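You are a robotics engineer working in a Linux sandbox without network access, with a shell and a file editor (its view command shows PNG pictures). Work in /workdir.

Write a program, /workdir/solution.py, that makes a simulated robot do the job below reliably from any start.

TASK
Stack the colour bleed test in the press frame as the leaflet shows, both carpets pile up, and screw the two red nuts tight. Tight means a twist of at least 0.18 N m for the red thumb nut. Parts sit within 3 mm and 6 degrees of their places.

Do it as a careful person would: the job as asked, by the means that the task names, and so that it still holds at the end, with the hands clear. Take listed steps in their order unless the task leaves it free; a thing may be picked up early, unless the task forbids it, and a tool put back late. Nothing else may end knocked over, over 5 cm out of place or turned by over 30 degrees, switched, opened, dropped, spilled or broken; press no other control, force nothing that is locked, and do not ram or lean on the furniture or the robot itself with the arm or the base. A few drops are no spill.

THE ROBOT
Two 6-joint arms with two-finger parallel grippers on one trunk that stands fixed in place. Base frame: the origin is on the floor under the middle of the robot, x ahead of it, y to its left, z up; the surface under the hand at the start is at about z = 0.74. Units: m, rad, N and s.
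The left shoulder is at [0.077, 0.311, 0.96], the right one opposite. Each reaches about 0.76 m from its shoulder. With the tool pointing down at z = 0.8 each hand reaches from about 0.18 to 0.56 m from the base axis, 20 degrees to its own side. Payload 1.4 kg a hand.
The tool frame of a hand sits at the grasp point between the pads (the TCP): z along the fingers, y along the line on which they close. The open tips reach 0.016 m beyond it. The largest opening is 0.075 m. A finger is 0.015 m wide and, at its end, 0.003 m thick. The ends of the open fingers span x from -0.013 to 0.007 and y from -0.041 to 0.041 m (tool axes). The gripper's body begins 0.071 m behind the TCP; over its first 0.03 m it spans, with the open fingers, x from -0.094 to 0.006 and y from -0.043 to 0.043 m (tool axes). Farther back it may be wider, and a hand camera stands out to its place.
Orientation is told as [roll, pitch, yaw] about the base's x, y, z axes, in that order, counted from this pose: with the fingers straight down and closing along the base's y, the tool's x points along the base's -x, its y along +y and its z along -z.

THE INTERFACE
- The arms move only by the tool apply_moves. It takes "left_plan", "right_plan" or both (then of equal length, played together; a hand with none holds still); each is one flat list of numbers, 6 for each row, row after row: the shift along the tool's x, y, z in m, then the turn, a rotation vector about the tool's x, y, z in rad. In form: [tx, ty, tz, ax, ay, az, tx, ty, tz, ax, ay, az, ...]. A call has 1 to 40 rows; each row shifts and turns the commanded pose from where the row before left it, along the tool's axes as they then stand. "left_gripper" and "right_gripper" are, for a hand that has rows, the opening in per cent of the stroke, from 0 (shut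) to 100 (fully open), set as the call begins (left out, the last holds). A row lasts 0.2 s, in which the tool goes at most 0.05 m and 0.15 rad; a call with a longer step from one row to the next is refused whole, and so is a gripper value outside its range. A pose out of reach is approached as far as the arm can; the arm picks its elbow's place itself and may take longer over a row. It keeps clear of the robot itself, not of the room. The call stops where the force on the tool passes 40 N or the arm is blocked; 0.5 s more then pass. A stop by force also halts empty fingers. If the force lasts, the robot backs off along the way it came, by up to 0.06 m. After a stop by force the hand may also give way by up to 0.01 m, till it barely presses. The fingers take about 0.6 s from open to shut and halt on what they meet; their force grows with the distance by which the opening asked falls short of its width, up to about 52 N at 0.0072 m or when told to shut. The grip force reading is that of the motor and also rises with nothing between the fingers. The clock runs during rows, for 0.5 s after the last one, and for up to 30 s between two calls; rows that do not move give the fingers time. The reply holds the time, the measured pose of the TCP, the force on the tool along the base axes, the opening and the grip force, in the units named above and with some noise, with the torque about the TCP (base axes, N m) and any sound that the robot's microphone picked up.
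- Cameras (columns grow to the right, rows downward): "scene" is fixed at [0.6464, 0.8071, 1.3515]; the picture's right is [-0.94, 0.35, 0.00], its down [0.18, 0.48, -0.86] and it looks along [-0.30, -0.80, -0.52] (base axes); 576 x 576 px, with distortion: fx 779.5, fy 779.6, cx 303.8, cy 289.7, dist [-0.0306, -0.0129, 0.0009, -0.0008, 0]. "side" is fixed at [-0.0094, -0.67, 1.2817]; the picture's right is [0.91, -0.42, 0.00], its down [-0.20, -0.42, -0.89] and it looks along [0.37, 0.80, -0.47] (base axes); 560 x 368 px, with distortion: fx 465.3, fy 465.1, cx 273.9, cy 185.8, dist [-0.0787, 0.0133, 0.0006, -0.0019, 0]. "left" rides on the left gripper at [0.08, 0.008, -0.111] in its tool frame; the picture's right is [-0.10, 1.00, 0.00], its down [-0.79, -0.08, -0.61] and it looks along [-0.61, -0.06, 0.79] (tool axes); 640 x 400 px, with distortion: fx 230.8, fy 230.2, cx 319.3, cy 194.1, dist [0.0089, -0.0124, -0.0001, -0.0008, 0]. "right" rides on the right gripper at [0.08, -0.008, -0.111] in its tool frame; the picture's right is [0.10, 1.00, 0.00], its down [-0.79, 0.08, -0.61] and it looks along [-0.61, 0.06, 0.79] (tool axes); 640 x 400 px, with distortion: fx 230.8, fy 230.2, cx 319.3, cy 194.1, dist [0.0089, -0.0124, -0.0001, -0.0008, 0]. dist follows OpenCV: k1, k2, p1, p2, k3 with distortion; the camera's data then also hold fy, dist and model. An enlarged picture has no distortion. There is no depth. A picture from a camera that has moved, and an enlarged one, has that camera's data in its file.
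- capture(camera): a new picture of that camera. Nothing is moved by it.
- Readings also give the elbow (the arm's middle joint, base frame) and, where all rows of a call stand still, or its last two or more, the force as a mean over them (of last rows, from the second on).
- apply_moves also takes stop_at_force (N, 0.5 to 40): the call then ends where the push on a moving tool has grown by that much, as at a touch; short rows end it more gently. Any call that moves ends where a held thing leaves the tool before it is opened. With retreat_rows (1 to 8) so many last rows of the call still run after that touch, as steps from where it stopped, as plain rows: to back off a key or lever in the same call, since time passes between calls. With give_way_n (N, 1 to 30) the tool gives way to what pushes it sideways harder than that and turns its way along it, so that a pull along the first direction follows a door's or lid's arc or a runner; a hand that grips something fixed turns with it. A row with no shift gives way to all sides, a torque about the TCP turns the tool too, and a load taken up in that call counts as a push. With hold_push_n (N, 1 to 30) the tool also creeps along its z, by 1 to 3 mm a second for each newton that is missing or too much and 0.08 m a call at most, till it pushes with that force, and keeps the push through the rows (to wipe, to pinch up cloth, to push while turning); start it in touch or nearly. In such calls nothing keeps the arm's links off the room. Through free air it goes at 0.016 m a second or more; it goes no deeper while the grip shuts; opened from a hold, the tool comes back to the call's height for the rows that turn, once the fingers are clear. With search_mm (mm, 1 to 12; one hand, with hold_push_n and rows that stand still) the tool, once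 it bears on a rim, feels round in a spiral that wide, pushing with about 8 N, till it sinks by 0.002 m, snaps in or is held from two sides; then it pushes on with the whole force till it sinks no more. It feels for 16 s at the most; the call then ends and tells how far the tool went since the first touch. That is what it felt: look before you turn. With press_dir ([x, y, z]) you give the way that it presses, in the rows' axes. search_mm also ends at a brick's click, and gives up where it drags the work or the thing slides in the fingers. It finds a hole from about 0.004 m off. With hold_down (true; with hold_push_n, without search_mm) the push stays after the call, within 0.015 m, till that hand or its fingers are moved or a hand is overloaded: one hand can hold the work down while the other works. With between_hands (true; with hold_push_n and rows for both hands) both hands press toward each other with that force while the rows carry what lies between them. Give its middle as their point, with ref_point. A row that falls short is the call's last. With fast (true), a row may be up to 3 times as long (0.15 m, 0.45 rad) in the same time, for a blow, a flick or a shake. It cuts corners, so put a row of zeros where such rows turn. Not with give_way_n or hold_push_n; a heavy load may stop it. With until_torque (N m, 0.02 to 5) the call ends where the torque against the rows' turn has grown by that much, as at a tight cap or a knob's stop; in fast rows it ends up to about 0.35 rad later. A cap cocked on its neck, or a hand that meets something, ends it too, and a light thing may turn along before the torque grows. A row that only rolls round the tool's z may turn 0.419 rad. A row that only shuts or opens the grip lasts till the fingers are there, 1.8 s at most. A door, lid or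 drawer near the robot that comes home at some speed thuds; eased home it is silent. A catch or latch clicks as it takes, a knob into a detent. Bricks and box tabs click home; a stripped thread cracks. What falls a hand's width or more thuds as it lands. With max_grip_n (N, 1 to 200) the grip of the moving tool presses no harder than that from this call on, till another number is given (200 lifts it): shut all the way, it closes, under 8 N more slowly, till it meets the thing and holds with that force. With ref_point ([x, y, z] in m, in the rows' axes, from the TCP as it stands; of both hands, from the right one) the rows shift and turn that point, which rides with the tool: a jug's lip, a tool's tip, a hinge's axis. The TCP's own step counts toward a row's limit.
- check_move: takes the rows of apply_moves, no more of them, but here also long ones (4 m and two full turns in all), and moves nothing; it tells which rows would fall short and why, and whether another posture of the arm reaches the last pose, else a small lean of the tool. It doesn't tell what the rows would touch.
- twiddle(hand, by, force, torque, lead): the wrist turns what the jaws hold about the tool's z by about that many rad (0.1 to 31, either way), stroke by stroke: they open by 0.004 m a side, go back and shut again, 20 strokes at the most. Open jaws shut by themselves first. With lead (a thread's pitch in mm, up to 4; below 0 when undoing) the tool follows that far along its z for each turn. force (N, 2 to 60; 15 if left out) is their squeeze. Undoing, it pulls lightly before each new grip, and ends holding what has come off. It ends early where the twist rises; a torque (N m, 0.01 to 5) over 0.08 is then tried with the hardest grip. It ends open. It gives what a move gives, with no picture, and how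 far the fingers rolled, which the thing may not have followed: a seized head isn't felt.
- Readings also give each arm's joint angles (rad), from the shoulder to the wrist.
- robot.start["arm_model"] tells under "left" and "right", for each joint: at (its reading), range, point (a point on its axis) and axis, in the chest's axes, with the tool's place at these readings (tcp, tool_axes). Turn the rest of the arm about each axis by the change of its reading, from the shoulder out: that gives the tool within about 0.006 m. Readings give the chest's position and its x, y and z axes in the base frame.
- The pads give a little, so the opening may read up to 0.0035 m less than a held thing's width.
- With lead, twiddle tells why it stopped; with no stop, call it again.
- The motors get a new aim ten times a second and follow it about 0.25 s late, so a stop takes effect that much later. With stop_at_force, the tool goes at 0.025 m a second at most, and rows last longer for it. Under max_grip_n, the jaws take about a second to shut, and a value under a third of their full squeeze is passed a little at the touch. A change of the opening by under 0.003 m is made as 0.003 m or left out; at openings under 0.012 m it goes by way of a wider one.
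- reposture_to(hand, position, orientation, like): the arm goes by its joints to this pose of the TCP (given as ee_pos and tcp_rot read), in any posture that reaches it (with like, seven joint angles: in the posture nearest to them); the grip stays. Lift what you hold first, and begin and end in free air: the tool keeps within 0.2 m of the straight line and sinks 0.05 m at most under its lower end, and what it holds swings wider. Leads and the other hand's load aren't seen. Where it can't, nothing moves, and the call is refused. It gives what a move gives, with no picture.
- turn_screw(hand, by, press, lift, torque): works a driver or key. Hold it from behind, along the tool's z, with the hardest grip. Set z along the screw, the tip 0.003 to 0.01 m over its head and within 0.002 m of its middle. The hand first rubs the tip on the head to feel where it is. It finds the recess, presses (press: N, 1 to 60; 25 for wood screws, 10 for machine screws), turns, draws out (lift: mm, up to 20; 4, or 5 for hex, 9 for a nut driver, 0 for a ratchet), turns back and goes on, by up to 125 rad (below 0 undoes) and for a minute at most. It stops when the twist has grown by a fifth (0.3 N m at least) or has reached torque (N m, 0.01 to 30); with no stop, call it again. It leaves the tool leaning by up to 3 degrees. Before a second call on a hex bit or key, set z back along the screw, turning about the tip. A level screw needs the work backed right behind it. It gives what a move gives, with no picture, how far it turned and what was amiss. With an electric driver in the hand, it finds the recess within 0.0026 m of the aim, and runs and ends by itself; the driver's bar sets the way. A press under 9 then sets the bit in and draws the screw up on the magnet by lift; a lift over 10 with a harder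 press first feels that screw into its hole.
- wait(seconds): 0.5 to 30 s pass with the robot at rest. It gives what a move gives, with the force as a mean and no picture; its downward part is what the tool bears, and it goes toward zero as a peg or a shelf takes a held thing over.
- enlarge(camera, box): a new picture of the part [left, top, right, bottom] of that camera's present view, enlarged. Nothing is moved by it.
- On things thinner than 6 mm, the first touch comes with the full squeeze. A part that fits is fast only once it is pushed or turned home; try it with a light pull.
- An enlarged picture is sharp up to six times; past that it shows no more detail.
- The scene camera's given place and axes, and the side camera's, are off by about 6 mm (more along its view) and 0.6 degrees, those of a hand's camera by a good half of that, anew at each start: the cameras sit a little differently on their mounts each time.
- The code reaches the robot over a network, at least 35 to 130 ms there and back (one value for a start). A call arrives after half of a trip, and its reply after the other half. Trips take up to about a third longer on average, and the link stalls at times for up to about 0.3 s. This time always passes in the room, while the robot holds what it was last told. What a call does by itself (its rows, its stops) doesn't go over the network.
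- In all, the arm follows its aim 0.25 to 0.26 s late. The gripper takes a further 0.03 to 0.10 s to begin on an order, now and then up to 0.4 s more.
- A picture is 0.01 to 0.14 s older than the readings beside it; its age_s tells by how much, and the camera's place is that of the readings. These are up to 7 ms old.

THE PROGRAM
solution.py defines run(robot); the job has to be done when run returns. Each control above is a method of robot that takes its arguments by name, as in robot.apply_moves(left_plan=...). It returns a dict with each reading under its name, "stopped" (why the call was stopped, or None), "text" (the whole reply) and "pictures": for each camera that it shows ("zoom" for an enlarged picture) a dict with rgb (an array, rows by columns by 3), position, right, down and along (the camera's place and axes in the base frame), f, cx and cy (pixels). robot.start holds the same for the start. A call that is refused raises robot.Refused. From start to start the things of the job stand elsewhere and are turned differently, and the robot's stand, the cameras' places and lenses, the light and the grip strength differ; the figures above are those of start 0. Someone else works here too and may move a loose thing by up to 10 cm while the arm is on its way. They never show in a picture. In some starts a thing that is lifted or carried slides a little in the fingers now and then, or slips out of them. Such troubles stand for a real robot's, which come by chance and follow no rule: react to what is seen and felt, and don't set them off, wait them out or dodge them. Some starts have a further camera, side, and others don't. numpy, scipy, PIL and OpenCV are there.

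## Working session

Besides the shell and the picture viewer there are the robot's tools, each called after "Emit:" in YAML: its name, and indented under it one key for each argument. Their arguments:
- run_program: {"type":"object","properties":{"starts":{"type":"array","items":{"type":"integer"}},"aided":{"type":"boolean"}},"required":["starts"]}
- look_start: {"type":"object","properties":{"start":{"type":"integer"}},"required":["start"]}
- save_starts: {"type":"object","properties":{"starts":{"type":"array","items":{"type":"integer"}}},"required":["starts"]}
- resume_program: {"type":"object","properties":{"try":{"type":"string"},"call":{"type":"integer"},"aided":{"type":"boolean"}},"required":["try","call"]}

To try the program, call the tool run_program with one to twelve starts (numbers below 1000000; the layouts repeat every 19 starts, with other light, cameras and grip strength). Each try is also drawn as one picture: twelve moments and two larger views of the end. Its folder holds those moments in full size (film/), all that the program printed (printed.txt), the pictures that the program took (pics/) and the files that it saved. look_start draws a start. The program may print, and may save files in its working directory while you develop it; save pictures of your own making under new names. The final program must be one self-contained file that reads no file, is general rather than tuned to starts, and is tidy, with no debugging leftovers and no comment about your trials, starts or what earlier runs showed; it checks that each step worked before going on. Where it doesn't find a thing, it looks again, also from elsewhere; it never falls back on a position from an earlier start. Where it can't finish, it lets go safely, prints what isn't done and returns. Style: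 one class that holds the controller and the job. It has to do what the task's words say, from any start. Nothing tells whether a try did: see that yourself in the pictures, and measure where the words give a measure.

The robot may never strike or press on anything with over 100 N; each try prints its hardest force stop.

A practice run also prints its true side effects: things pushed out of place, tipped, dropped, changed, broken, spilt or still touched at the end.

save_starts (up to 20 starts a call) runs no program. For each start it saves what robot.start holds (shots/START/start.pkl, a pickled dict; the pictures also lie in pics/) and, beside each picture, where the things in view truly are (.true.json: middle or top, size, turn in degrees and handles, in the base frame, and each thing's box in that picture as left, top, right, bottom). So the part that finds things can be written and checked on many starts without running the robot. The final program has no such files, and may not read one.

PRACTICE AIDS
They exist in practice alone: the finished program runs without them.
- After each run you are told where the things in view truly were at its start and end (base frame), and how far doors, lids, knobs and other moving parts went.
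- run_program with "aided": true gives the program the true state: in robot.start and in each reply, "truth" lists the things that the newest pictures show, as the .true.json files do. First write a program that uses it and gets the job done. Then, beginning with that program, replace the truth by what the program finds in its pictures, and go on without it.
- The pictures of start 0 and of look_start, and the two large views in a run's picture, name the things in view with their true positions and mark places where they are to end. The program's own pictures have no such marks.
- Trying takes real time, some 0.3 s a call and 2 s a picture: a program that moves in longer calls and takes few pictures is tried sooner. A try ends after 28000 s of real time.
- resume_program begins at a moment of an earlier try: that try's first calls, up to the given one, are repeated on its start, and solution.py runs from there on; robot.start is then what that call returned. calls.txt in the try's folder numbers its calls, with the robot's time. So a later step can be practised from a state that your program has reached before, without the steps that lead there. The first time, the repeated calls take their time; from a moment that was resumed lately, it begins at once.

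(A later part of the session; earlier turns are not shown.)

View /workdir/view/a.png

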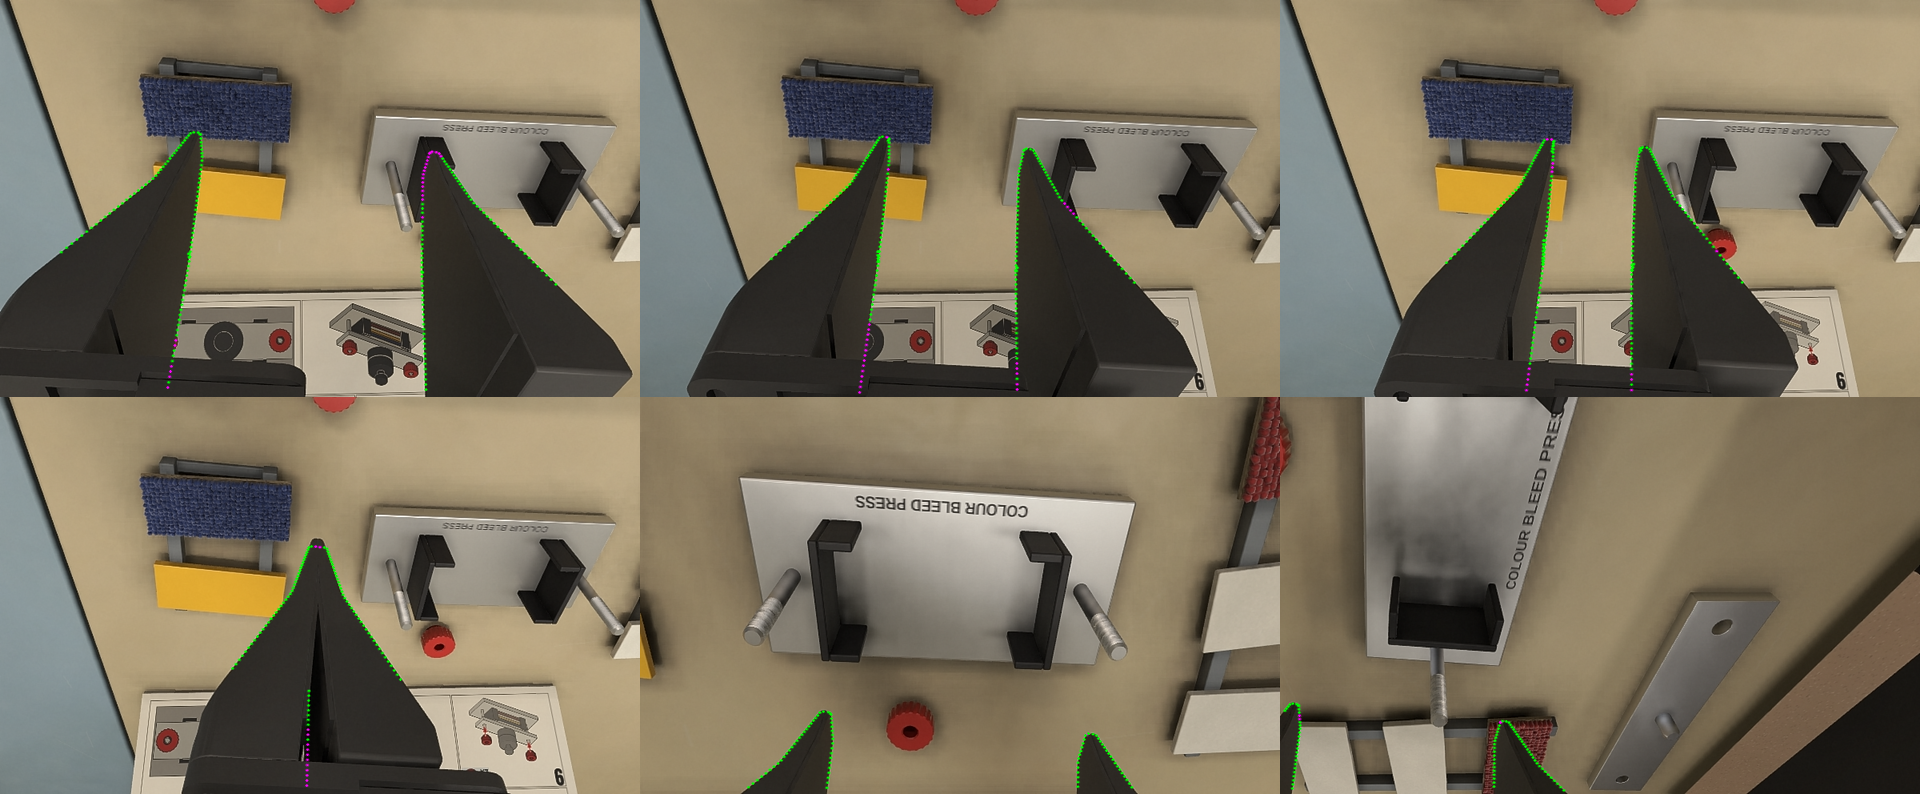

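```bash
cd /workdir && ls -la && cat core.py
```

```text
total 240
drwxr-xr-x  7 agent agent   4096 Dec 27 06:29 .
drwxr-xr-x 22 root  root    4096 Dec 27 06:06 ..
-rw-r--r--  1 agent agent 109057 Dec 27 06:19 cal0.pkl
-rw-r--r--  1 agent agent  17819 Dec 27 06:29 core.py
-rw-r--r--  1 agent agent   1231 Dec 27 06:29 dv.py
-rw-r--r--  1 agent agent    611 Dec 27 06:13 e1.py
-rw-r--r--  1 agent agent    972 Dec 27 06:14 e2.py
-rw-r--r--  1 agent agent   2064 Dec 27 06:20 e3.py
-rw-r--r--  1 agent agent   2574 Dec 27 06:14 exp_base.py
-rw-r--r--  1 agent agent   1820 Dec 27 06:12 kin.py
-rw-r--r--  1 agent agent    692 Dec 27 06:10 montage.py
drwxr-xr-x  2 agent agent   4096 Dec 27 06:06 pics
drwxr-xr-x  6 agent agent   4096 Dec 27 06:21 runs
drwxr-xr-x 21 agent agent   4096 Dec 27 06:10 shots
-rw-r--r--  1 agent agent   6458 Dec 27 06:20 solution.py
drwxr-xr-x  3 agent agent   4096 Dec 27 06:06 start0
-rw-r--r--  1 agent agent    477 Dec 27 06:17 t1.py
-rw-r--r--  1 agent agent    587 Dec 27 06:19 t2.py
-rw-r--r--  1 agent agent   1470 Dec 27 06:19 t3.py
-rw-r--r--  1 agent agent   1016 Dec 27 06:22 t4.py
-rw-r--r--  1 agent agent   1531 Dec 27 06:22 t5.py
-rw-r--r--  1 agent agent   2021 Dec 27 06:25 t6.py
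-rw-r--r--  1 agent agent   1810 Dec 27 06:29 t7.py
-rw-r--r--  1 agent agent    942 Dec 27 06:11 truth.py
drwxr-xr-x  2 agent agent   4096 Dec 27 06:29 view
-rw-r--r--  1 agent agent  10477 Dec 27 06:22 vis0.py
"""Stacks the colour bleed test in its press frame and tightens the two thumb nuts.

The arms' readings are some degrees off, so each arm is calibrated on the press frame with its own
hand camera, and every grasp and placement is steered by fitting shape models to fresh pictures.
"""
from types import SimpleNamespace

import cv2
import numpy as np
from scipy.ndimage import maximum_filter1d
from scipy.spatial import ConvexHull
from scipy.spatial.transform import Rotation

# ---------------------------------------------------------------------------------------- geometry

UP = np.array([0.0, 0.0, 1.0])
POINTING_DOWN = np.diag([-1.0, 1.0, -1.0])


def rotation(vector):
    vector = np.asarray(vector, float)
    return Rotation.from_rotvec(vector.reshape(-1, 3)).as_matrix().reshape(vector.shape + (3,))


def rotation_vector(matrix):
    return Rotation.from_matrix(matrix.reshape(-1, 3, 3)).as_rotvec().reshape(matrix.shape[:-1])


def pose(place=(0, 0, 0), axes=np.eye(3)):
    place = np.asarray(place, float)
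    result = np.zeros(np.broadcast_shapes(place.shape[:-1], axes.shape[:-2]) + (4, 4))
    result[..., :3, :3], result[..., :3, 3], result[..., 3, 3] = axes, place, 1
    return result


def turn(axis, angle):
    """Pose that turns about the x (0), y (1) or z (2) axis."""
    return pose(axes=rotation(np.multiply.outer(angle, np.eye(3)[axis])))


def inverse(frame):
    axes = np.swapaxes(frame[..., :3, :3], -1, -2)
    return pose(-(axes @ frame[..., :3, 3:])[..., 0], axes)


def carry(frame, points):
    return points @ np.swapaxes(frame[..., :3, :3], -1, -2) + frame[..., None, :3, 3]


def raised(frame, height):
    return pose(np.multiply.outer(height, UP)) @ frame


def nudged(frame, step):
    return pose(frame[:3, 3] + step[:3], rotation(step[3:]) @ frame[:3, :3])


def offset(frame, origin):
    """Shift and turn, in base axes, that lead from origin to frame."""
    turned = frame[..., :3, :3] @ np.swapaxes(origin[..., :3, :3], -1, -2)
    return np.concatenate([frame[..., :3, 3] - origin[..., :3, 3], rotation_vector(turned)], -1)


def heading(frame):
    return np.arctan2(frame[1, 0], frame[0, 0])


def lean(frame):
    return np.arccos(np.clip(frame[2, 2], -1, 1))


def hand_pose(place, yaw, tilt=0.0):
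    """Fingers down, turned by yaw; tilt leans the wrist over to the camera's side."""
    return pose(place) @ turn(2, yaw) @ pose(axes=POINTING_DOWN) @ turn(1, -np.asarray(tilt))


def camera_pose(picture):
    axes = np.array([picture['right'], picture['down'], picture['along']]).T
    return pose(picture['position'], Rotation.from_matrix(axes).as_matrix())


# -------------------------------------------------------------------------------------- kinematics

def arm_chain(model, chest, side):
    """An arm's joint axes and its tool, with all joints at zero."""
    used = [i for i, (low, high) in enumerate(model['range']) if high > low]
    axes = np.array(model['axis'])[used]
    arm = SimpleNamespace(
        side=side, limits=np.array(model['range'])[used], points=np.array(model['point'])[used] + chest,
        axes=axes / np.linalg.norm(axes, axis=1)[:, None],
        tool=pose(np.add(model['tcp'], chest), Rotation.from_matrix(np.array(model['tool_axes']).T).as_matrix()))
    arm.tool, arm.points, arm.axes = forward(arm, -np.array(model['at'])[used])
    return arm


def forward(arm, joints):
    """Tool pose, joint points and joint axes at these joint angles."""
    chain, points, axes = pose(np.zeros(joints.shape[:-1] + (3,))), [], []
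    for i in range(6):
        points.append(carry(chain, arm.points[i][None])[..., 0, :])
        axes.append(chain[..., :3, :3] @ arm.axes[i])
        turned = rotation(joints[..., i, None] * arm.axes[i])
        chain = chain @ pose(arm.points[i] - turned @ arm.points[i], turned)
    return chain @ arm.tool, np.stack(points, -2), np.stack(axes, -2)


def backward(arm, tool):
    """Joint angles, elbow up, for a tool pose. Out of reach the elbow comes out straight."""
    base, shoulder, elbow, wrist, swivel, roll = arm.points
    upper, fore = elbow[2] - shoulder[2], np.hypot(*(wrist - elbow)[[0, 2]])
    x, z = tool[..., :3, 0], tool[..., :3, 2]
    centre = (tool[..., :3, 3] - abs(arm.tool[1, 3] - base[1]) * z - (arm.tool[0, 3] - roll[0]) * x
              - [base[0], base[1], shoulder[2]])
    azimuth = np.arctan2(centre[..., 1], centre[..., 0])
    across = np.stack([-np.sin(azimuth), np.cos(azimuth), 0 * azimuth], -1)
    pitch = np.arctan2((z * np.cross(across, UP)).sum(-1), z[..., 2]) % (2 * np.pi)
    out = np.hypot(centre[..., 0], centre[..., 1]) - (shoulder[0] - base[0]) - (swivel[2] - wrist[2]) * np.sin(pitch)
    high = centre[..., 2] - (swivel[2] - wrist[2]) * np.cos(pitch)
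    bend = np.arccos(np.clip((out ** 2 + high ** 2 - upper ** 2 - fore ** 2) / (2 * upper * fore), -1, 1))
    second = np.arctan2(out, high) - np.arctan2(fore * np.sin(bend), upper + fore * np.cos(bend))
    third = bend + np.arctan2(elbow[0] - wrist[0], wrist[2] - elbow[2])
    hinge = np.cross(across, z)
    twist = np.arctan2((np.cross(x, hinge) * z).sum(-1), (x * hinge).sum(-1))
    swing = np.arcsin(np.clip((z * across).sum(-1), -1, 1))
    return np.stack([-arm.side * azimuth, second, third, pitch - second - third,
                     np.pi / 2 + arm.side * swing, arm.side * twist], -1)


def gravity_torques(arm, joints, payload):
    tool, points, axes = forward(arm, joints)
    masses = [(1.2, points[..., 2, :], 2), (1.0, points[..., 3, :], 3),
              (1.1, carry(tool, np.array([[-0.04, 0, -0.13]]))[..., 0, :], 6), (payload, tool[..., :3, 3], 6)]
    torques = np.zeros(joints.shape)
    for mass, place, borne_by in masses:
        levers = (np.cross(UP, place[..., None, :] - points) * axes).sum(-1)
        torques[..., :borne_by] += (9.81 * np.asarray(mass)[..., None] * levers)[..., :borne_by]
    return torques


# ------------------------------------------------------------------------------------------ shapes

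NOTHING, DARK, METAL, RED, BLUE, AMBER, FELT, PLAIN, HAND = range(9)


def solid(corners, material, weight=1.0, spacing=0.003, above=-1.0):
    """A convex solid: its planes, and samples of those edges that lie higher than `above`."""
    corners = np.array(corners, float)
    hull = ConvexHull(corners)
    normals, samples = hull.equations[:, :3], [np.zeros((0, 13))]
    for i, triangle in enumerate(hull.simplices if weight else []):
        for k, j in enumerate(hull.neighbors[i]):
            if j > i and normals[i] @ normals[j] < 1 - 1e-6:
                a, b = corners[np.delete(triangle, k)]
                length = np.linalg.norm(b - a)
                count = max(1, round(length / spacing))
                shared = np.r_[(b - a) / length, normals[i], normals[j], weight * min(1, 2 * length / count / spacing)]
                samples.append(np.c_[a + np.outer((np.arange(count) + 0.5) / count, b - a), np.tile(shared, (count, 1))])
    samples = np.vstack(samples)
    return SimpleNamespace(corners=corners, planes=np.unique(hull.equations.round(6), axis=0),
                           edges=samples[samples[:, 2] > above], material=material)


def block(xs, ys, zs, material, **options):
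    return solid([(x, y, z) for x in xs for y in ys for z in zs], material, **options)


def slab(half_width, half_length, zs, material, **options):
    return block((-half_width, half_width), (-half_length, half_length), zs, material, **options)


def drum(radius, zs, material, y=0.0, sides=32, **options):
    angles = np.arange(sides) * 2 * np.pi / sides
    return solid([(radius * np.cos(a), y + radius * np.sin(a), z) for z in zs for a in angles], material, **options)


PLATE_TOP, GUIDE_TOP, STUD_TOP, STUD_Y = 0.014, 0.050, 0.086, 0.072
BAR_THICKNESS, PEG_TOP = 0.008, 0.028
TIP = 0.016
OPENING = 0.075


def frame_shape():
    shape = [slab(0.0412, 0.0891, (0, PLATE_TOP), METAL, spacing=0.005, above=PLATE_TOP - 1e-4)]
    for end in (1, -1):
        shape.append(block((-0.0268, 0.0268), (end * 0.0513, end * 0.0548), (PLATE_TOP, GUIDE_TOP), DARK))
        for side in (1, -1):
            shape.append(block((side * 0.0233, side * 0.0268), (end * 0.0374, end * 0.0548), (PLATE_TOP, GUIDE_TOP), DARK))
        shape.append(drum(0.004, (PLATE_TOP, STUD_TOP - 0.001), METAL, end * STUD_Y, sides=20, weight=0.7))
    return shape


def carpet_shape(colour):
    return [slab(0.022, 0.05, (0.003, 0.009), colour, spacing=0.002), slab(0.022, 0.05, (0, 0.003), PLAIN, weight=0)]


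def sheet_shape(colour):
    return [slab(0.0218, 0.0498, (0, 0.006), colour, spacing=0.002, above=0.0059 if colour == FELT else -1.0)]


def bar_shape():
    top = BAR_THICKNESS
    return [slab(0.0215, 0.0875, (0, top), METAL, above=top - 1e-4),
            drum(0.005, (top, PEG_TOP - 0.001), METAL, sides=20, weight=0.4)] + [
        drum(0.005, (top - 1e-4, top + 5e-5), PLAIN, end * STUD_Y, sides=20, weight=2, above=top) for end in (1, -1)]


def load_shape():
    return [drum(0.025, (0.0004, 0.0396), DARK, sides=64), drum(0.008, (0.0396, 0.0504), DARK),
            drum(0.012, (0.0504, 0.0615), DARK)]


def nut_shape():
    return [drum(0.0138, (0.006, 0.02), RED, sides=48, spacing=0.0015), drum(0.009, (0, 0.006), RED, weight=0.3),
            drum(0.0042, (0.0199, 0.02005), DARK, sides=24, above=0.02, spacing=0.0015)]


FINGER = [(0.0, -0.004, 0.0, 0.003), (0.028, -0.030, 0.0005, 0.008), (0.072, -0.072, 0.003, 0.024)]


def finger_shape(side, material, margin=0.0, **options):
    """A finger at no opening. FINGER lists height over the tip, back edge, inner face and outer face."""
    rings = [[(x, side * y, TIP - height + margin) for x in (0.006 + margin, back - margin)
              for y in (inner - margin, outer + margin)] for height, back, inner, outer in FINGER]
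    return [solid(low + high, material, **options) for low, high in zip(rings, rings[1:])]


# ------------------------------------------------------------------------------------------ vision

EDGE_SIGNS = {AMBER: (0, 0, -1), BLUE: (0, 0, 1), RED: (0, 1, 0), DARK: (-1, 0, 0)}


def prepared(picture, camera):
    """An undistorted picture in channels of brightness, redness and blueness, with its camera."""
    lens = np.array([[picture['f'], 0, picture['cx']], [0, picture.get('fy', picture['f']), picture['cy']], [0, 0, 1]])
    rgb = np.ascontiguousarray(picture['rgb'])
    if picture.get('dist') is not None:
        rgb = cv2.undistort(rgb, lens, np.array(picture['dist'], float))
    red, green, blue = cv2.split(cv2.GaussianBlur(rgb.astype(np.float32), (0, 0), 0.8))
    total = red + green + blue + 30
    channels = cv2.merge([total / 3, 2 * (red - green) / total, 3 * (blue - (red + green) / 2) / total])
    return SimpleNamespace(rgb=rgb, channels=channels, focal=lens[[0, 1], [0, 1]], centre=lens[:2, 2], camera=camera)


def pixels(view, points):
    local = carry(inverse(view.camera), points)
    return local[:, :2] / np.maximum(local[:, 2:], 1e-3) * view.focal + view.centre, local[:, 2]


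def inside(view, spots, border=3):
    return ((spots > border) & (spots < np.array(view.rgb.shape[1::-1]) - 1 - border)).all(-1)


def sample(image, spots):
    spots = spots.astype(np.float32)
    return cv2.remap(image, spots[..., 0], spots[..., 1], cv2.INTER_LINEAR, borderMode=cv2.BORDER_REPLICATE)


def cast(view, scene, spots):
    """Depth, material and surface normal met at each pixel, in a scene of (shape, pose) pairs."""
    rays = np.c_[(spots - view.centre) / view.focal, np.ones(len(spots))] @ view.camera[:3, :3].T
    depth, material, normal = np.full(len(rays), np.inf), np.zeros(len(rays), int), np.zeros((len(rays), 3))
    for shape, place in scene:
        eye, local = carry(inverse(place), view.camera[None, :3, 3])[0], rays @ place[:3, :3]
        for part in shape:
            rate = local @ part.planes[:, :3].T + 1e-12
            crossing = -(part.planes @ np.r_[eye, 1]) / rate
            entries = np.where(rate < 0, crossing, -np.inf)
            entry = entries.max(1)
            hit = (entry > 0) & (entry < depth) & (entry < np.where(rate < 0, np.inf, crossing).min(1))
            depth[hit], material[hit] = entry[hit], part.material
            normal[hit] = part.planes[entries[hit].argmax(1), :3]
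    return depth, material, normal


def outline(view, shape, place, others):
    """The edge points of a shape that the view should show, and how they move with the shape's pose."""
    edges = np.vstack([part.edges for part in shape])
    to_eye = carry(inverse(place), view.camera[None, :3, 3]) - edges[:, :3]
    first, second = (to_eye * edges[:, 6:9]).sum(1) > 0, (to_eye * edges[:, 9:12]).sum(1) > 0
    edges = edges[(first != second) | (first & ((edges[:, 6:9] * edges[:, 9:12]).sum(1) < 0.8))]
    points = carry(place, edges[:, :3])
    spots, depth = pixels(view, points)
    along = pixels(view, points + 1e-4 * edges[:, 3:6] @ place[:3, :3].T)[0] - spots
    length = np.linalg.norm(along, axis=1) + 1e-9
    normals = np.c_[-along[:, 1], along[:, 0]] / length[:, None]
    weights = edges[:, 12] * np.clip(length * depth / (1e-4 * view.focal[0]), 0, 1)
    scene = [(shape, place)] + list(others)
    met, material, face = (a.reshape((3, len(spots)) + a.shape[1:]) for a in cast(
        view, scene, np.vstack([spots - 1.5 * normals, spots + 1.5 * normals, spots])))
    creased = ((face[0] * face[1]).sum(1) < 0.8) & np.isin(material[0], (METAL, FELT))
    keep = (inside(view, spots) & (depth > 0.02) & (met[2] > depth - 0.001) & (material != HAND).all(0)
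            & ((material[0] != material[1]) | creased))
    slope = np.c_[normals * view.focal, -(normals * (spots - view.centre)).sum(1)] / depth[:, None]
    slope = slope @ view.camera[:3, :3].T
    return SimpleNamespace(spots=spots[keep], normals=normals[keep], weights=weights[keep], sides=material[:2, keep],
                           jacobian=np.c_[slope, np.cross(points - place[:3, 3], slope)][keep], points=points[keep])


def edge_strengths(view, line, reach):
    """How much each pixel across each outline point looks like the expected edge."""
    steps = np.arange(-reach - 1, reach + 2)[None, :, None] * line.normals[:, None]
    along = line.normals[:, ::-1] * [1, -1]
    strips = sum(sample(view.channels, (line.spots + k * along)[:, None] + steps) for k in (-2, 0, 2)) / 3
    change = strips[:, 2:] - strips[:, :-2]
    change[..., 0] *= 1.7 / (cv2.blur(strips[..., 0], (15, 1))[:, 1:-1] + 10)
    strengths = np.linalg.norm(change, axis=2)
    for material, sign in EDGE_SIGNS.items():
        for side, way in zip(line.sides, (-1, 1)):
            strengths[side == material] = np.maximum(0, way * change[side == material] @ np.array(sign, np.float32))
    return strengths


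def edge_candidates(strengths):
    """Offsets and merits of the four clearest edges across each outline point."""
    middle = strengths[:, 1:-1]
    peaks = np.where((middle > strengths[:, :-2]) & (middle >= strengths[:, 2:]), middle, 0)
    rows, best = np.arange(len(peaks))[:, None], np.argsort(-peaks, 1)[:, :4]
    before, at, after = (strengths[rows, best + k] for k in range(3))
    shift = np.clip(0.5 * (before - after) / np.minimum(before - 2 * at + after, -1e-9), -0.5, 0.5)
    height = peaks[rows, best]
    merit = (height / (height + 0.05)) ** 2 * np.sqrt(height / (height[:, :1] + 1e-9))
    return best + 1 + shift - strengths.shape[1] // 2, merit


def spread(shift, turned, axes=np.eye(3)):
    """Square root of a pose's covariance, from its deviations along and about some axes."""
    result = np.zeros((6, 6))
    result[:3, :3], result[3:, 3:] = axes * shift, axes * turned
    return result


def hunt(view, shape, place, others, doubt):
    """The pose, among many drawn from the doubt about it, whose outline lies best on edges."""
    line = outline(view, shape, place, others)
    if len(line.spots) < 10:
        return place
    tries = np.random.default_rng(0).uniform(-2, 2, (4000, 6)) * np.linspace(0.3, 1, 4000)[:, None] ** 0.5 @ doubt.T
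    pick = slice(None, None, 1 + len(line.spots) // 300)
    shifts = line.jacobian[pick] @ tries.T
    reach = int(np.clip(np.abs(shifts).max(), 5, 150))
    strengths = edge_strengths(view, line, reach)[pick]
    strengths = cv2.blur(maximum_filter1d(strengths / (strengths + 0.15), 1 + 2 * (reach // 25), axis=1), (3, 1))
    found = np.take_along_axis(strengths, np.clip(shifts.round().astype(int) + reach, 0, 2 * reach), 1)
    return nudged(place, tries[np.argmax(line.weights[pick] @ found)])


def fit(view, shape, guess, others, doubt, search=True):
    """Fits a shape's pose to a view. The score is the share of its outline found on edges."""
    place = hunt(view, shape, guess, others, doubt) if search else guess
    prior = np.linalg.inv(doubt @ doubt.T)
    for reach in (7, 4, 2.5):
        line = outline(view, shape, place, others)
        if len(line.spots) < 10:
            return SimpleNamespace(pose=guess, score=0.0, information=np.zeros((6, 6)), line=line)
        offsets, merits = edge_candidates(edge_strengths(view, line, int(1.5 * reach) + 2))
        step, drift = np.zeros(6), offset(place, guess)
        for width in np.geomspace(0.7 * reach, 0.35 * reach, 6):
            odds = merits * np.exp(-0.5 * ((offsets - (line.jacobian @ step)[:, None]) / width) ** 2)
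            line.support = odds.sum(1) / (odds.sum(1) + 0.1)
            line.aims = (odds * offsets).sum(1) / (odds.sum(1) + 1e-12)
            pull = line.jacobian.T * line.weights * line.support * 0.2 / width ** 2
            information = pull @ line.jacobian
            step = np.linalg.solve(information + prior, pull @ line.aims - prior @ drift)
        place = nudged(place, step)
    return SimpleNamespace(pose=place, score=np.average(line.support, weights=line.weights + 1e-9),
                           information=information, line=line)
```

```bash
cd /workdir && cat dv.py && cat exp_base.py && cat truth.py && cat montage.py && cat e3.py && cat kin.py
```

```text
import json,pickle,glob,sys
import core
from core import *
np.set_printoptions(precision=4,suppress=True,linewidth=200)
def loadpic(f):
    p=json.load(open(f[:-4]+'.json')); p['rgb']=cv2.imread(f)[:,:,::-1].copy(); return p
def rpose(r,h): return pose(r[h+'_ee_pos'],Rotation.from_euler('xyz',r[h+'_tcp_rot']).as_matrix()@POINTING_DOWN)
def dots(v,line,im=None,k=1,col=None):
    if im is None: im=cv2.resize(v.rgb,None,fx=k,fy=k,interpolation=cv2.INTER_CUBIC)
    for i,u in enumerate(line.spots):
        c=col or ((0,255,0) if not hasattr(line,'support') or line.support[i]>.5 else (255,0,255))
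        cv2.circle(im,tuple((((u+.5)*k-.5)*16).astype(int)),12,c,-1,cv2.LINE_AA,4)
    return im
def label(im,t):
    im=np.ascontiguousarray(im); cv2.putText(im,str(t),(3,14),0,.5,(0,0,0),3); cv2.putText(im,str(t),(3,14),0,.5,(255,255,0),1); return im
def sheet(ims,out,cols=3,scale=1):
    h=max(i.shape[0] for i in ims);w=max(i.shape[1] for i in ims)
    M=np.zeros((h*((len(ims)+cols-1)//cols),w*cols,3),np.uint8)
    for k,i in enumerate(ims): M[k//cols*h:k//cols*h+i.shape[0],k%cols*w:k%cols*w+i.shape[1]]=i
    if scale!=1: M=cv2.resize(M,None,fx=scale,fy=scale,interpolation=cv2.INTER_AREA)
    cv2.imwrite(out,M[:,:,::-1])
import pickle,time
np.set_printoptions(precision=4,suppress=True,linewidth=200)
class Ex:
    def __init__(s,robot):
        s.r=robot; s.last=robot.start; s.log=[]
        s.arm={h:Arm(robot.start,h) for h in('left','right')}
        s.cmd={h:read_pose(robot.start,h) for h in('left','right')}
    def call(s,name,tag='',**k):
        t=time.time(); r=getattr(s.r,name)(**k)
        s.log.append(dict(name=name,tag=tag,args=k,cmd={h:c.copy() for h,c in s.cmd.items()},real=time.time()-t,reply={a:(b if a!='pictures' else {c:{x:y for x,y in p.items() if x!='rgb'} for c,p in b.items()}) for a,b in r.items()}))
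        if 'left_ee_pos' in r: s.last=r
        return r
    def q(s,h): return np.array(s.last[h+'_joint angles'])[IDX]
    def go(s,h,G,step=0.03,rest=2,tag='',**k):
        A=s.cmd[h]; w=lg(A[:3,:3].T@G[:3,:3]); d=G[:3,3]-A[:3,3]
        n=int(max(1,np.ceil(np.linalg.norm(d)/step),np.ceil(np.linalg.norm(w)/0.12)))
        rows=[];P=A
        for i in range(1,n+1):
            N=T_(A[:3,:3]@rv(w*i/n),A[:3,3]+d*i/n); D=inv(P)@N; rows+=list(D[:3,3])+list(lg(D[:3,:3])); P=N
        rows+=[0.]*6*rest
        s.cmd[h]=G.copy()
        r=s.call('apply_moves',tag,**{h+'_plan':[float(x) for x in rows]},**k)
        M=read_pose(r,h); qc,e=s.arm[h].ik(G,s.q(h))
        say(tag,h,'t',r['t'],'dp',(M[:3,3]-G[:3,3]).round(4)*1e3,'dr',np.degrees(lg(M[:3,:3]@G[:3,:3].T)).round(1),'dq',((s.q(h)-qc)*1e3).round(0),'F',r[h+'_force'],r['stopped'],'' if e<1e-4 else 'IK!',round(s.log[-1]['real'],2))
        return r
    def save(s): pickle.dump(s.log,open('log.pkl','wb'))
def say(*a):
    print(*a,file=open('out.txt','a'))
def zoom_on(x,h,pts,tag='',cam=None,pad=12):
    cam=cam or h
    if cam in('left','right'):
        C=read_pose(x.last,h)@x.camtool[h]
    else:
        p=x.r.start['pictures'][cam]; C=cam_pose(p)
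    p=x.r.start['pictures'][cam]
    P=(np.array(pts)-C[:3,3])@C[:3,:3]
    u=P[:,:2]/P[:,2:]*p['f']+[p['cx'],p['cy']]
    H,W=p['rgb'].shape[:2]
    lo=np.clip(u.min(0)-pad,0,[W-20,H-20]); hi=np.clip(u.max(0)+pad,lo+20,[W,H])
    return x.call('enlarge',tag,camera=cam,box=[int(v) for v in(*lo,*hi)])
def cam_pose(p): return T_(np.array([p['right'],p['down'],p['along']]).T,p['position'])
def box(c,s): return np.array(c)+np.array([[a,b,d] for a in(-.5,.5) for b in(-.5,.5) for d in(-.5,.5)])*s
def mk(robot):
    x=Ex(robot); x.camtool={h:inv(read_pose(robot.start,h))@cam_pose(robot.start['pictures'][h]) for h in('left','right')}
    x.truth={}
    for t in robot.start.get('truth',[]): x.truth.setdefault(t['name'],[]).append(t)
    return x
import pickle,json,numpy as np,glob
short={'red carpet specimen':'red','blue carpet specimen':'blue','white felt pad':'felt','amber divider plate':'amber','pressure bar':'bar','press load':'load','red thumb nut':'nut','press frame':'FRAME','specimen rest':'rest'}
def truth(s):
    T={}
    for f in glob.glob(f'/workdir/shots/{s}/pics/*.true.json'):
        for t in json.load(open(f))['things']:
            T[(t['name'],tuple(t.get('centre',t.get('top',[0]))))]=t
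    return T
if __name__=='__main__':
  for s in range(19):
    T=truth(s)
    print(s,' '.join(f"{short[n]}({c[0]:.2f},{c[1]:.2f}"+(f",{t['yaw']:.0f})" if short[n] not in('nut','load') else ')') for (n,c),t in sorted(T.items()) if n in short and short[n]!='rest'), 'z', [t['foot_top_z'] for (n,c),t in T.items() if n=='press frame'],set(t['tilt'] for (n,c),t in T.items() if n in short))
  print(set((n,tuple(t['size'])) for s in range(19) for (n,c),t in truth(s).items()))
import sys
from PIL import Image, ImageDraw
def montage(files,out,cols=2,scale=1.0,label=True):
    ims=[Image.open(f).convert('RGB') for f in files]
    ims=[i.resize((int(i.width*scale),int(i.height*scale)),Image.LANCZOS) for i in ims]
    w=max(i.width for i in ims);h=max(i.height for i in ims)
    rows=(len(ims)+cols-1)//cols
    M=Image.new('RGB',(w*cols,h*rows))
    for k,(i,f) in enumerate(zip(ims,files)):
        M.paste(i,((k%cols)*w,(k//cols)*h))
        if label: ImageDraw.Draw(M).text(((k%cols)*w+3,(k//cols)*h+3),'/'.join(f.split('/')[-3:]),fill=(255,255,0))
    M.save(out)
if __name__=='__main__':
    montage(sys.argv[4:],sys.argv[1],int(sys.argv[2]),float(sys.argv[3]))
def run(robot):
    x=mk(robot); rad=np.radians
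    h='right'
    x.go(h,tool([.27,-.12,.93],0),tag='v')
    for g in(100,59,37,0):
        x.go(h,x.cmd[h],rest=5,right_gripper=g,tag=f'g{g}'); say(x.last['right_gripper_width'])
        x.call('enlarge',f'own{g}',camera=h,box=[160,100,480,300])
    x.go(h,x.cmd[h],rest=5,right_gripper=100)
    sc=cam_pose(robot.start['pictures']['scene'])
    yv=-sc[:3,2]; xv=sc[:3,0]; zv=np.cross(xv,yv)
    G=T_(np.array([xv,yv,zv]).T,[.33,-.05,.90]); say(G,x.arm[h].ik(G,x.q(h)))
    x.go(h,G,tag='side'); zoom_on(x,h,box(G[:3,3]-.04*zv,[.1,.1,.12]),'gripper','scene')
    zoom_on(x,h,box(G[:3,3]+.04*yv-.01*zv,[.04,.04,.04]),'gripper','scene')
    G=T_(np.array([-yv,xv,zv]).T,[.33,-.05,.90]); say(G,x.arm[h].ik(G,x.q(h)))
    x.go(h,G,tag='side'); zoom_on(x,h,box(G[:3,3]-.04*zv,[.1,.1,.12]),'gripper','scene')
    def views(h,t,size,poses,name):
        c=np.array(t['centre'])
        for d,z,yaw,tilt in poses:
            G=tool([c[0]+d[0],c[1]+d[1],z],rad(yaw),rad(tilt))
            if x.arm[h].ik(G,x.q(h))[1]>1e-4: say('skip',name,d,z,yaw,tilt); continue
            x.go(h,G,tag='view'); zoom_on(x,h,box(c,size),name,pad=28)
    T=x.truth
    nut=[t for t in T['red thumb nut'] if t['centre'][0]<.3][0]
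    views(h,nut,[.028]*3,[((0,0),.86,60,0),((0,0),.83,60,-25),((0,0),.85,30,-40)],'nut')
    views(h,T['press load'][0],[.05,.05,.062],[((0,0),.87,90,0),((0,0),.85,90,-25),((0,0),.85,110,-40)],'load')
    views(h,T['blue carpet specimen'][0],[.05,.1,.01],[((0,0),.85,90,-10),((0,0),.81,90,-10)],'blue')
    views(h,T['amber divider plate'][0],[.05,.1,.01],[((0,0),.81,90,-10),((0,0),.85,90,-10)],'amber')
    x.go(h,tool([.3,-.35,.95],0),tag='park')
    h='left'
    views(h,T['pressure bar'][0],[.05,.18,.03],[((0,0),.88,-90,0),((0,0),.84,-90,-10),((0,0),.82,-90,-25),((0.03,0),.84,-40,0)],'bar')
    views(h,T['red carpet specimen'][0],[.05,.1,.01],[((0,0),.85,-80,-10),((0,0),.81,-80,-10)],'red')
    views(h,T['white felt pad'][0],[.05,.1,.01],[((0,0),.81,-80,-10),((0,0),.85,-80,-10)],'felt')
    x.save()
import numpy as np
from scipy.spatial.transform import Rotation as Rot
DOWN=np.diag([-1.,1.,-1.])
def T_(R=None,p=(0,0,0)):
    T=np.eye(4)
    if R is not None: T[:3,:3]=R
    T[:3,3]=p
    return T
def rv(v): return Rot.from_rotvec(v).as_matrix()
def lg(R): return Rot.from_matrix(R).as_rotvec()
def inv(T): return T_(T[:3,:3].T,-T[:3,:3].T@T[:3,3])
def tool(p,yaw,tilt=0.,side=0.):
    return T_(rv([0,0,yaw])@DOWN@rv([0,tilt,0])@rv([side,0,0]),p)
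def read_pose(r,h):
    return T_(Rot.from_euler('xyz',r[h+'_tcp_rot']).as_matrix()@DOWN,r[h+'_ee_pos'])
IDX=[0,1,3,4,5,6]
class Arm:
    def __init__(s,start,h):
        m=start['arm_model'][h]
        c=np.array(start['chest position'])
        s.at=np.array(m['at'])[IDX]; s.rng=np.array(m['range'])[IDX]
        s.pt=np.array(m['point'])[IDX]+c; s.ax=np.array(m['axis'])[IDX]
        s.ax/=np.linalg.norm(s.ax,axis=1)[:,None]
        s.T0=T_(Rot.from_matrix(np.array(m['tool_axes']).T).as_matrix(),np.array(m['tcp'])+c)
    def fk(s,q,jac=False):
        T=np.eye(4);A=[];P=[]
        for i in range(6):
            A.append(T[:3,:3]@s.ax[i]);P.append(T[:3,:3]@s.pt[i]+T[:3,3])
            R=rv(s.ax[i]*(q[i]-s.at[i]))
            T=T@T_(R,s.pt[i]-R@s.pt[i])
        T=T@s.T0
        if not jac: return T
        A=np.array(A);P=np.array(P)
        return T,np.vstack([np.cross(A,T[:3,3]-P).T,A.T]),A,P
    def ik(s,G,q=None,n=60):
        q=(s.at if q is None else q).copy()
        for _ in range(n):
            T,J,_,_=s.fk(q,True)
            e=np.r_[G[:3,3]-T[:3,3],0.3*lg(G[:3,:3]@T[:3,:3].T)]
            if np.linalg.norm(e)<1e-6: break
            J=J*np.array([1,1,1,.3,.3,.3])[:,None]
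            d=np.linalg.solve(J.T@J+1e-5*np.eye(6),J.T@e)
            q=np.clip(q+d*min(1,.3/np.abs(d).max()),s.rng[:,0],s.rng[:,1])
        return q,np.linalg.norm(e)
```

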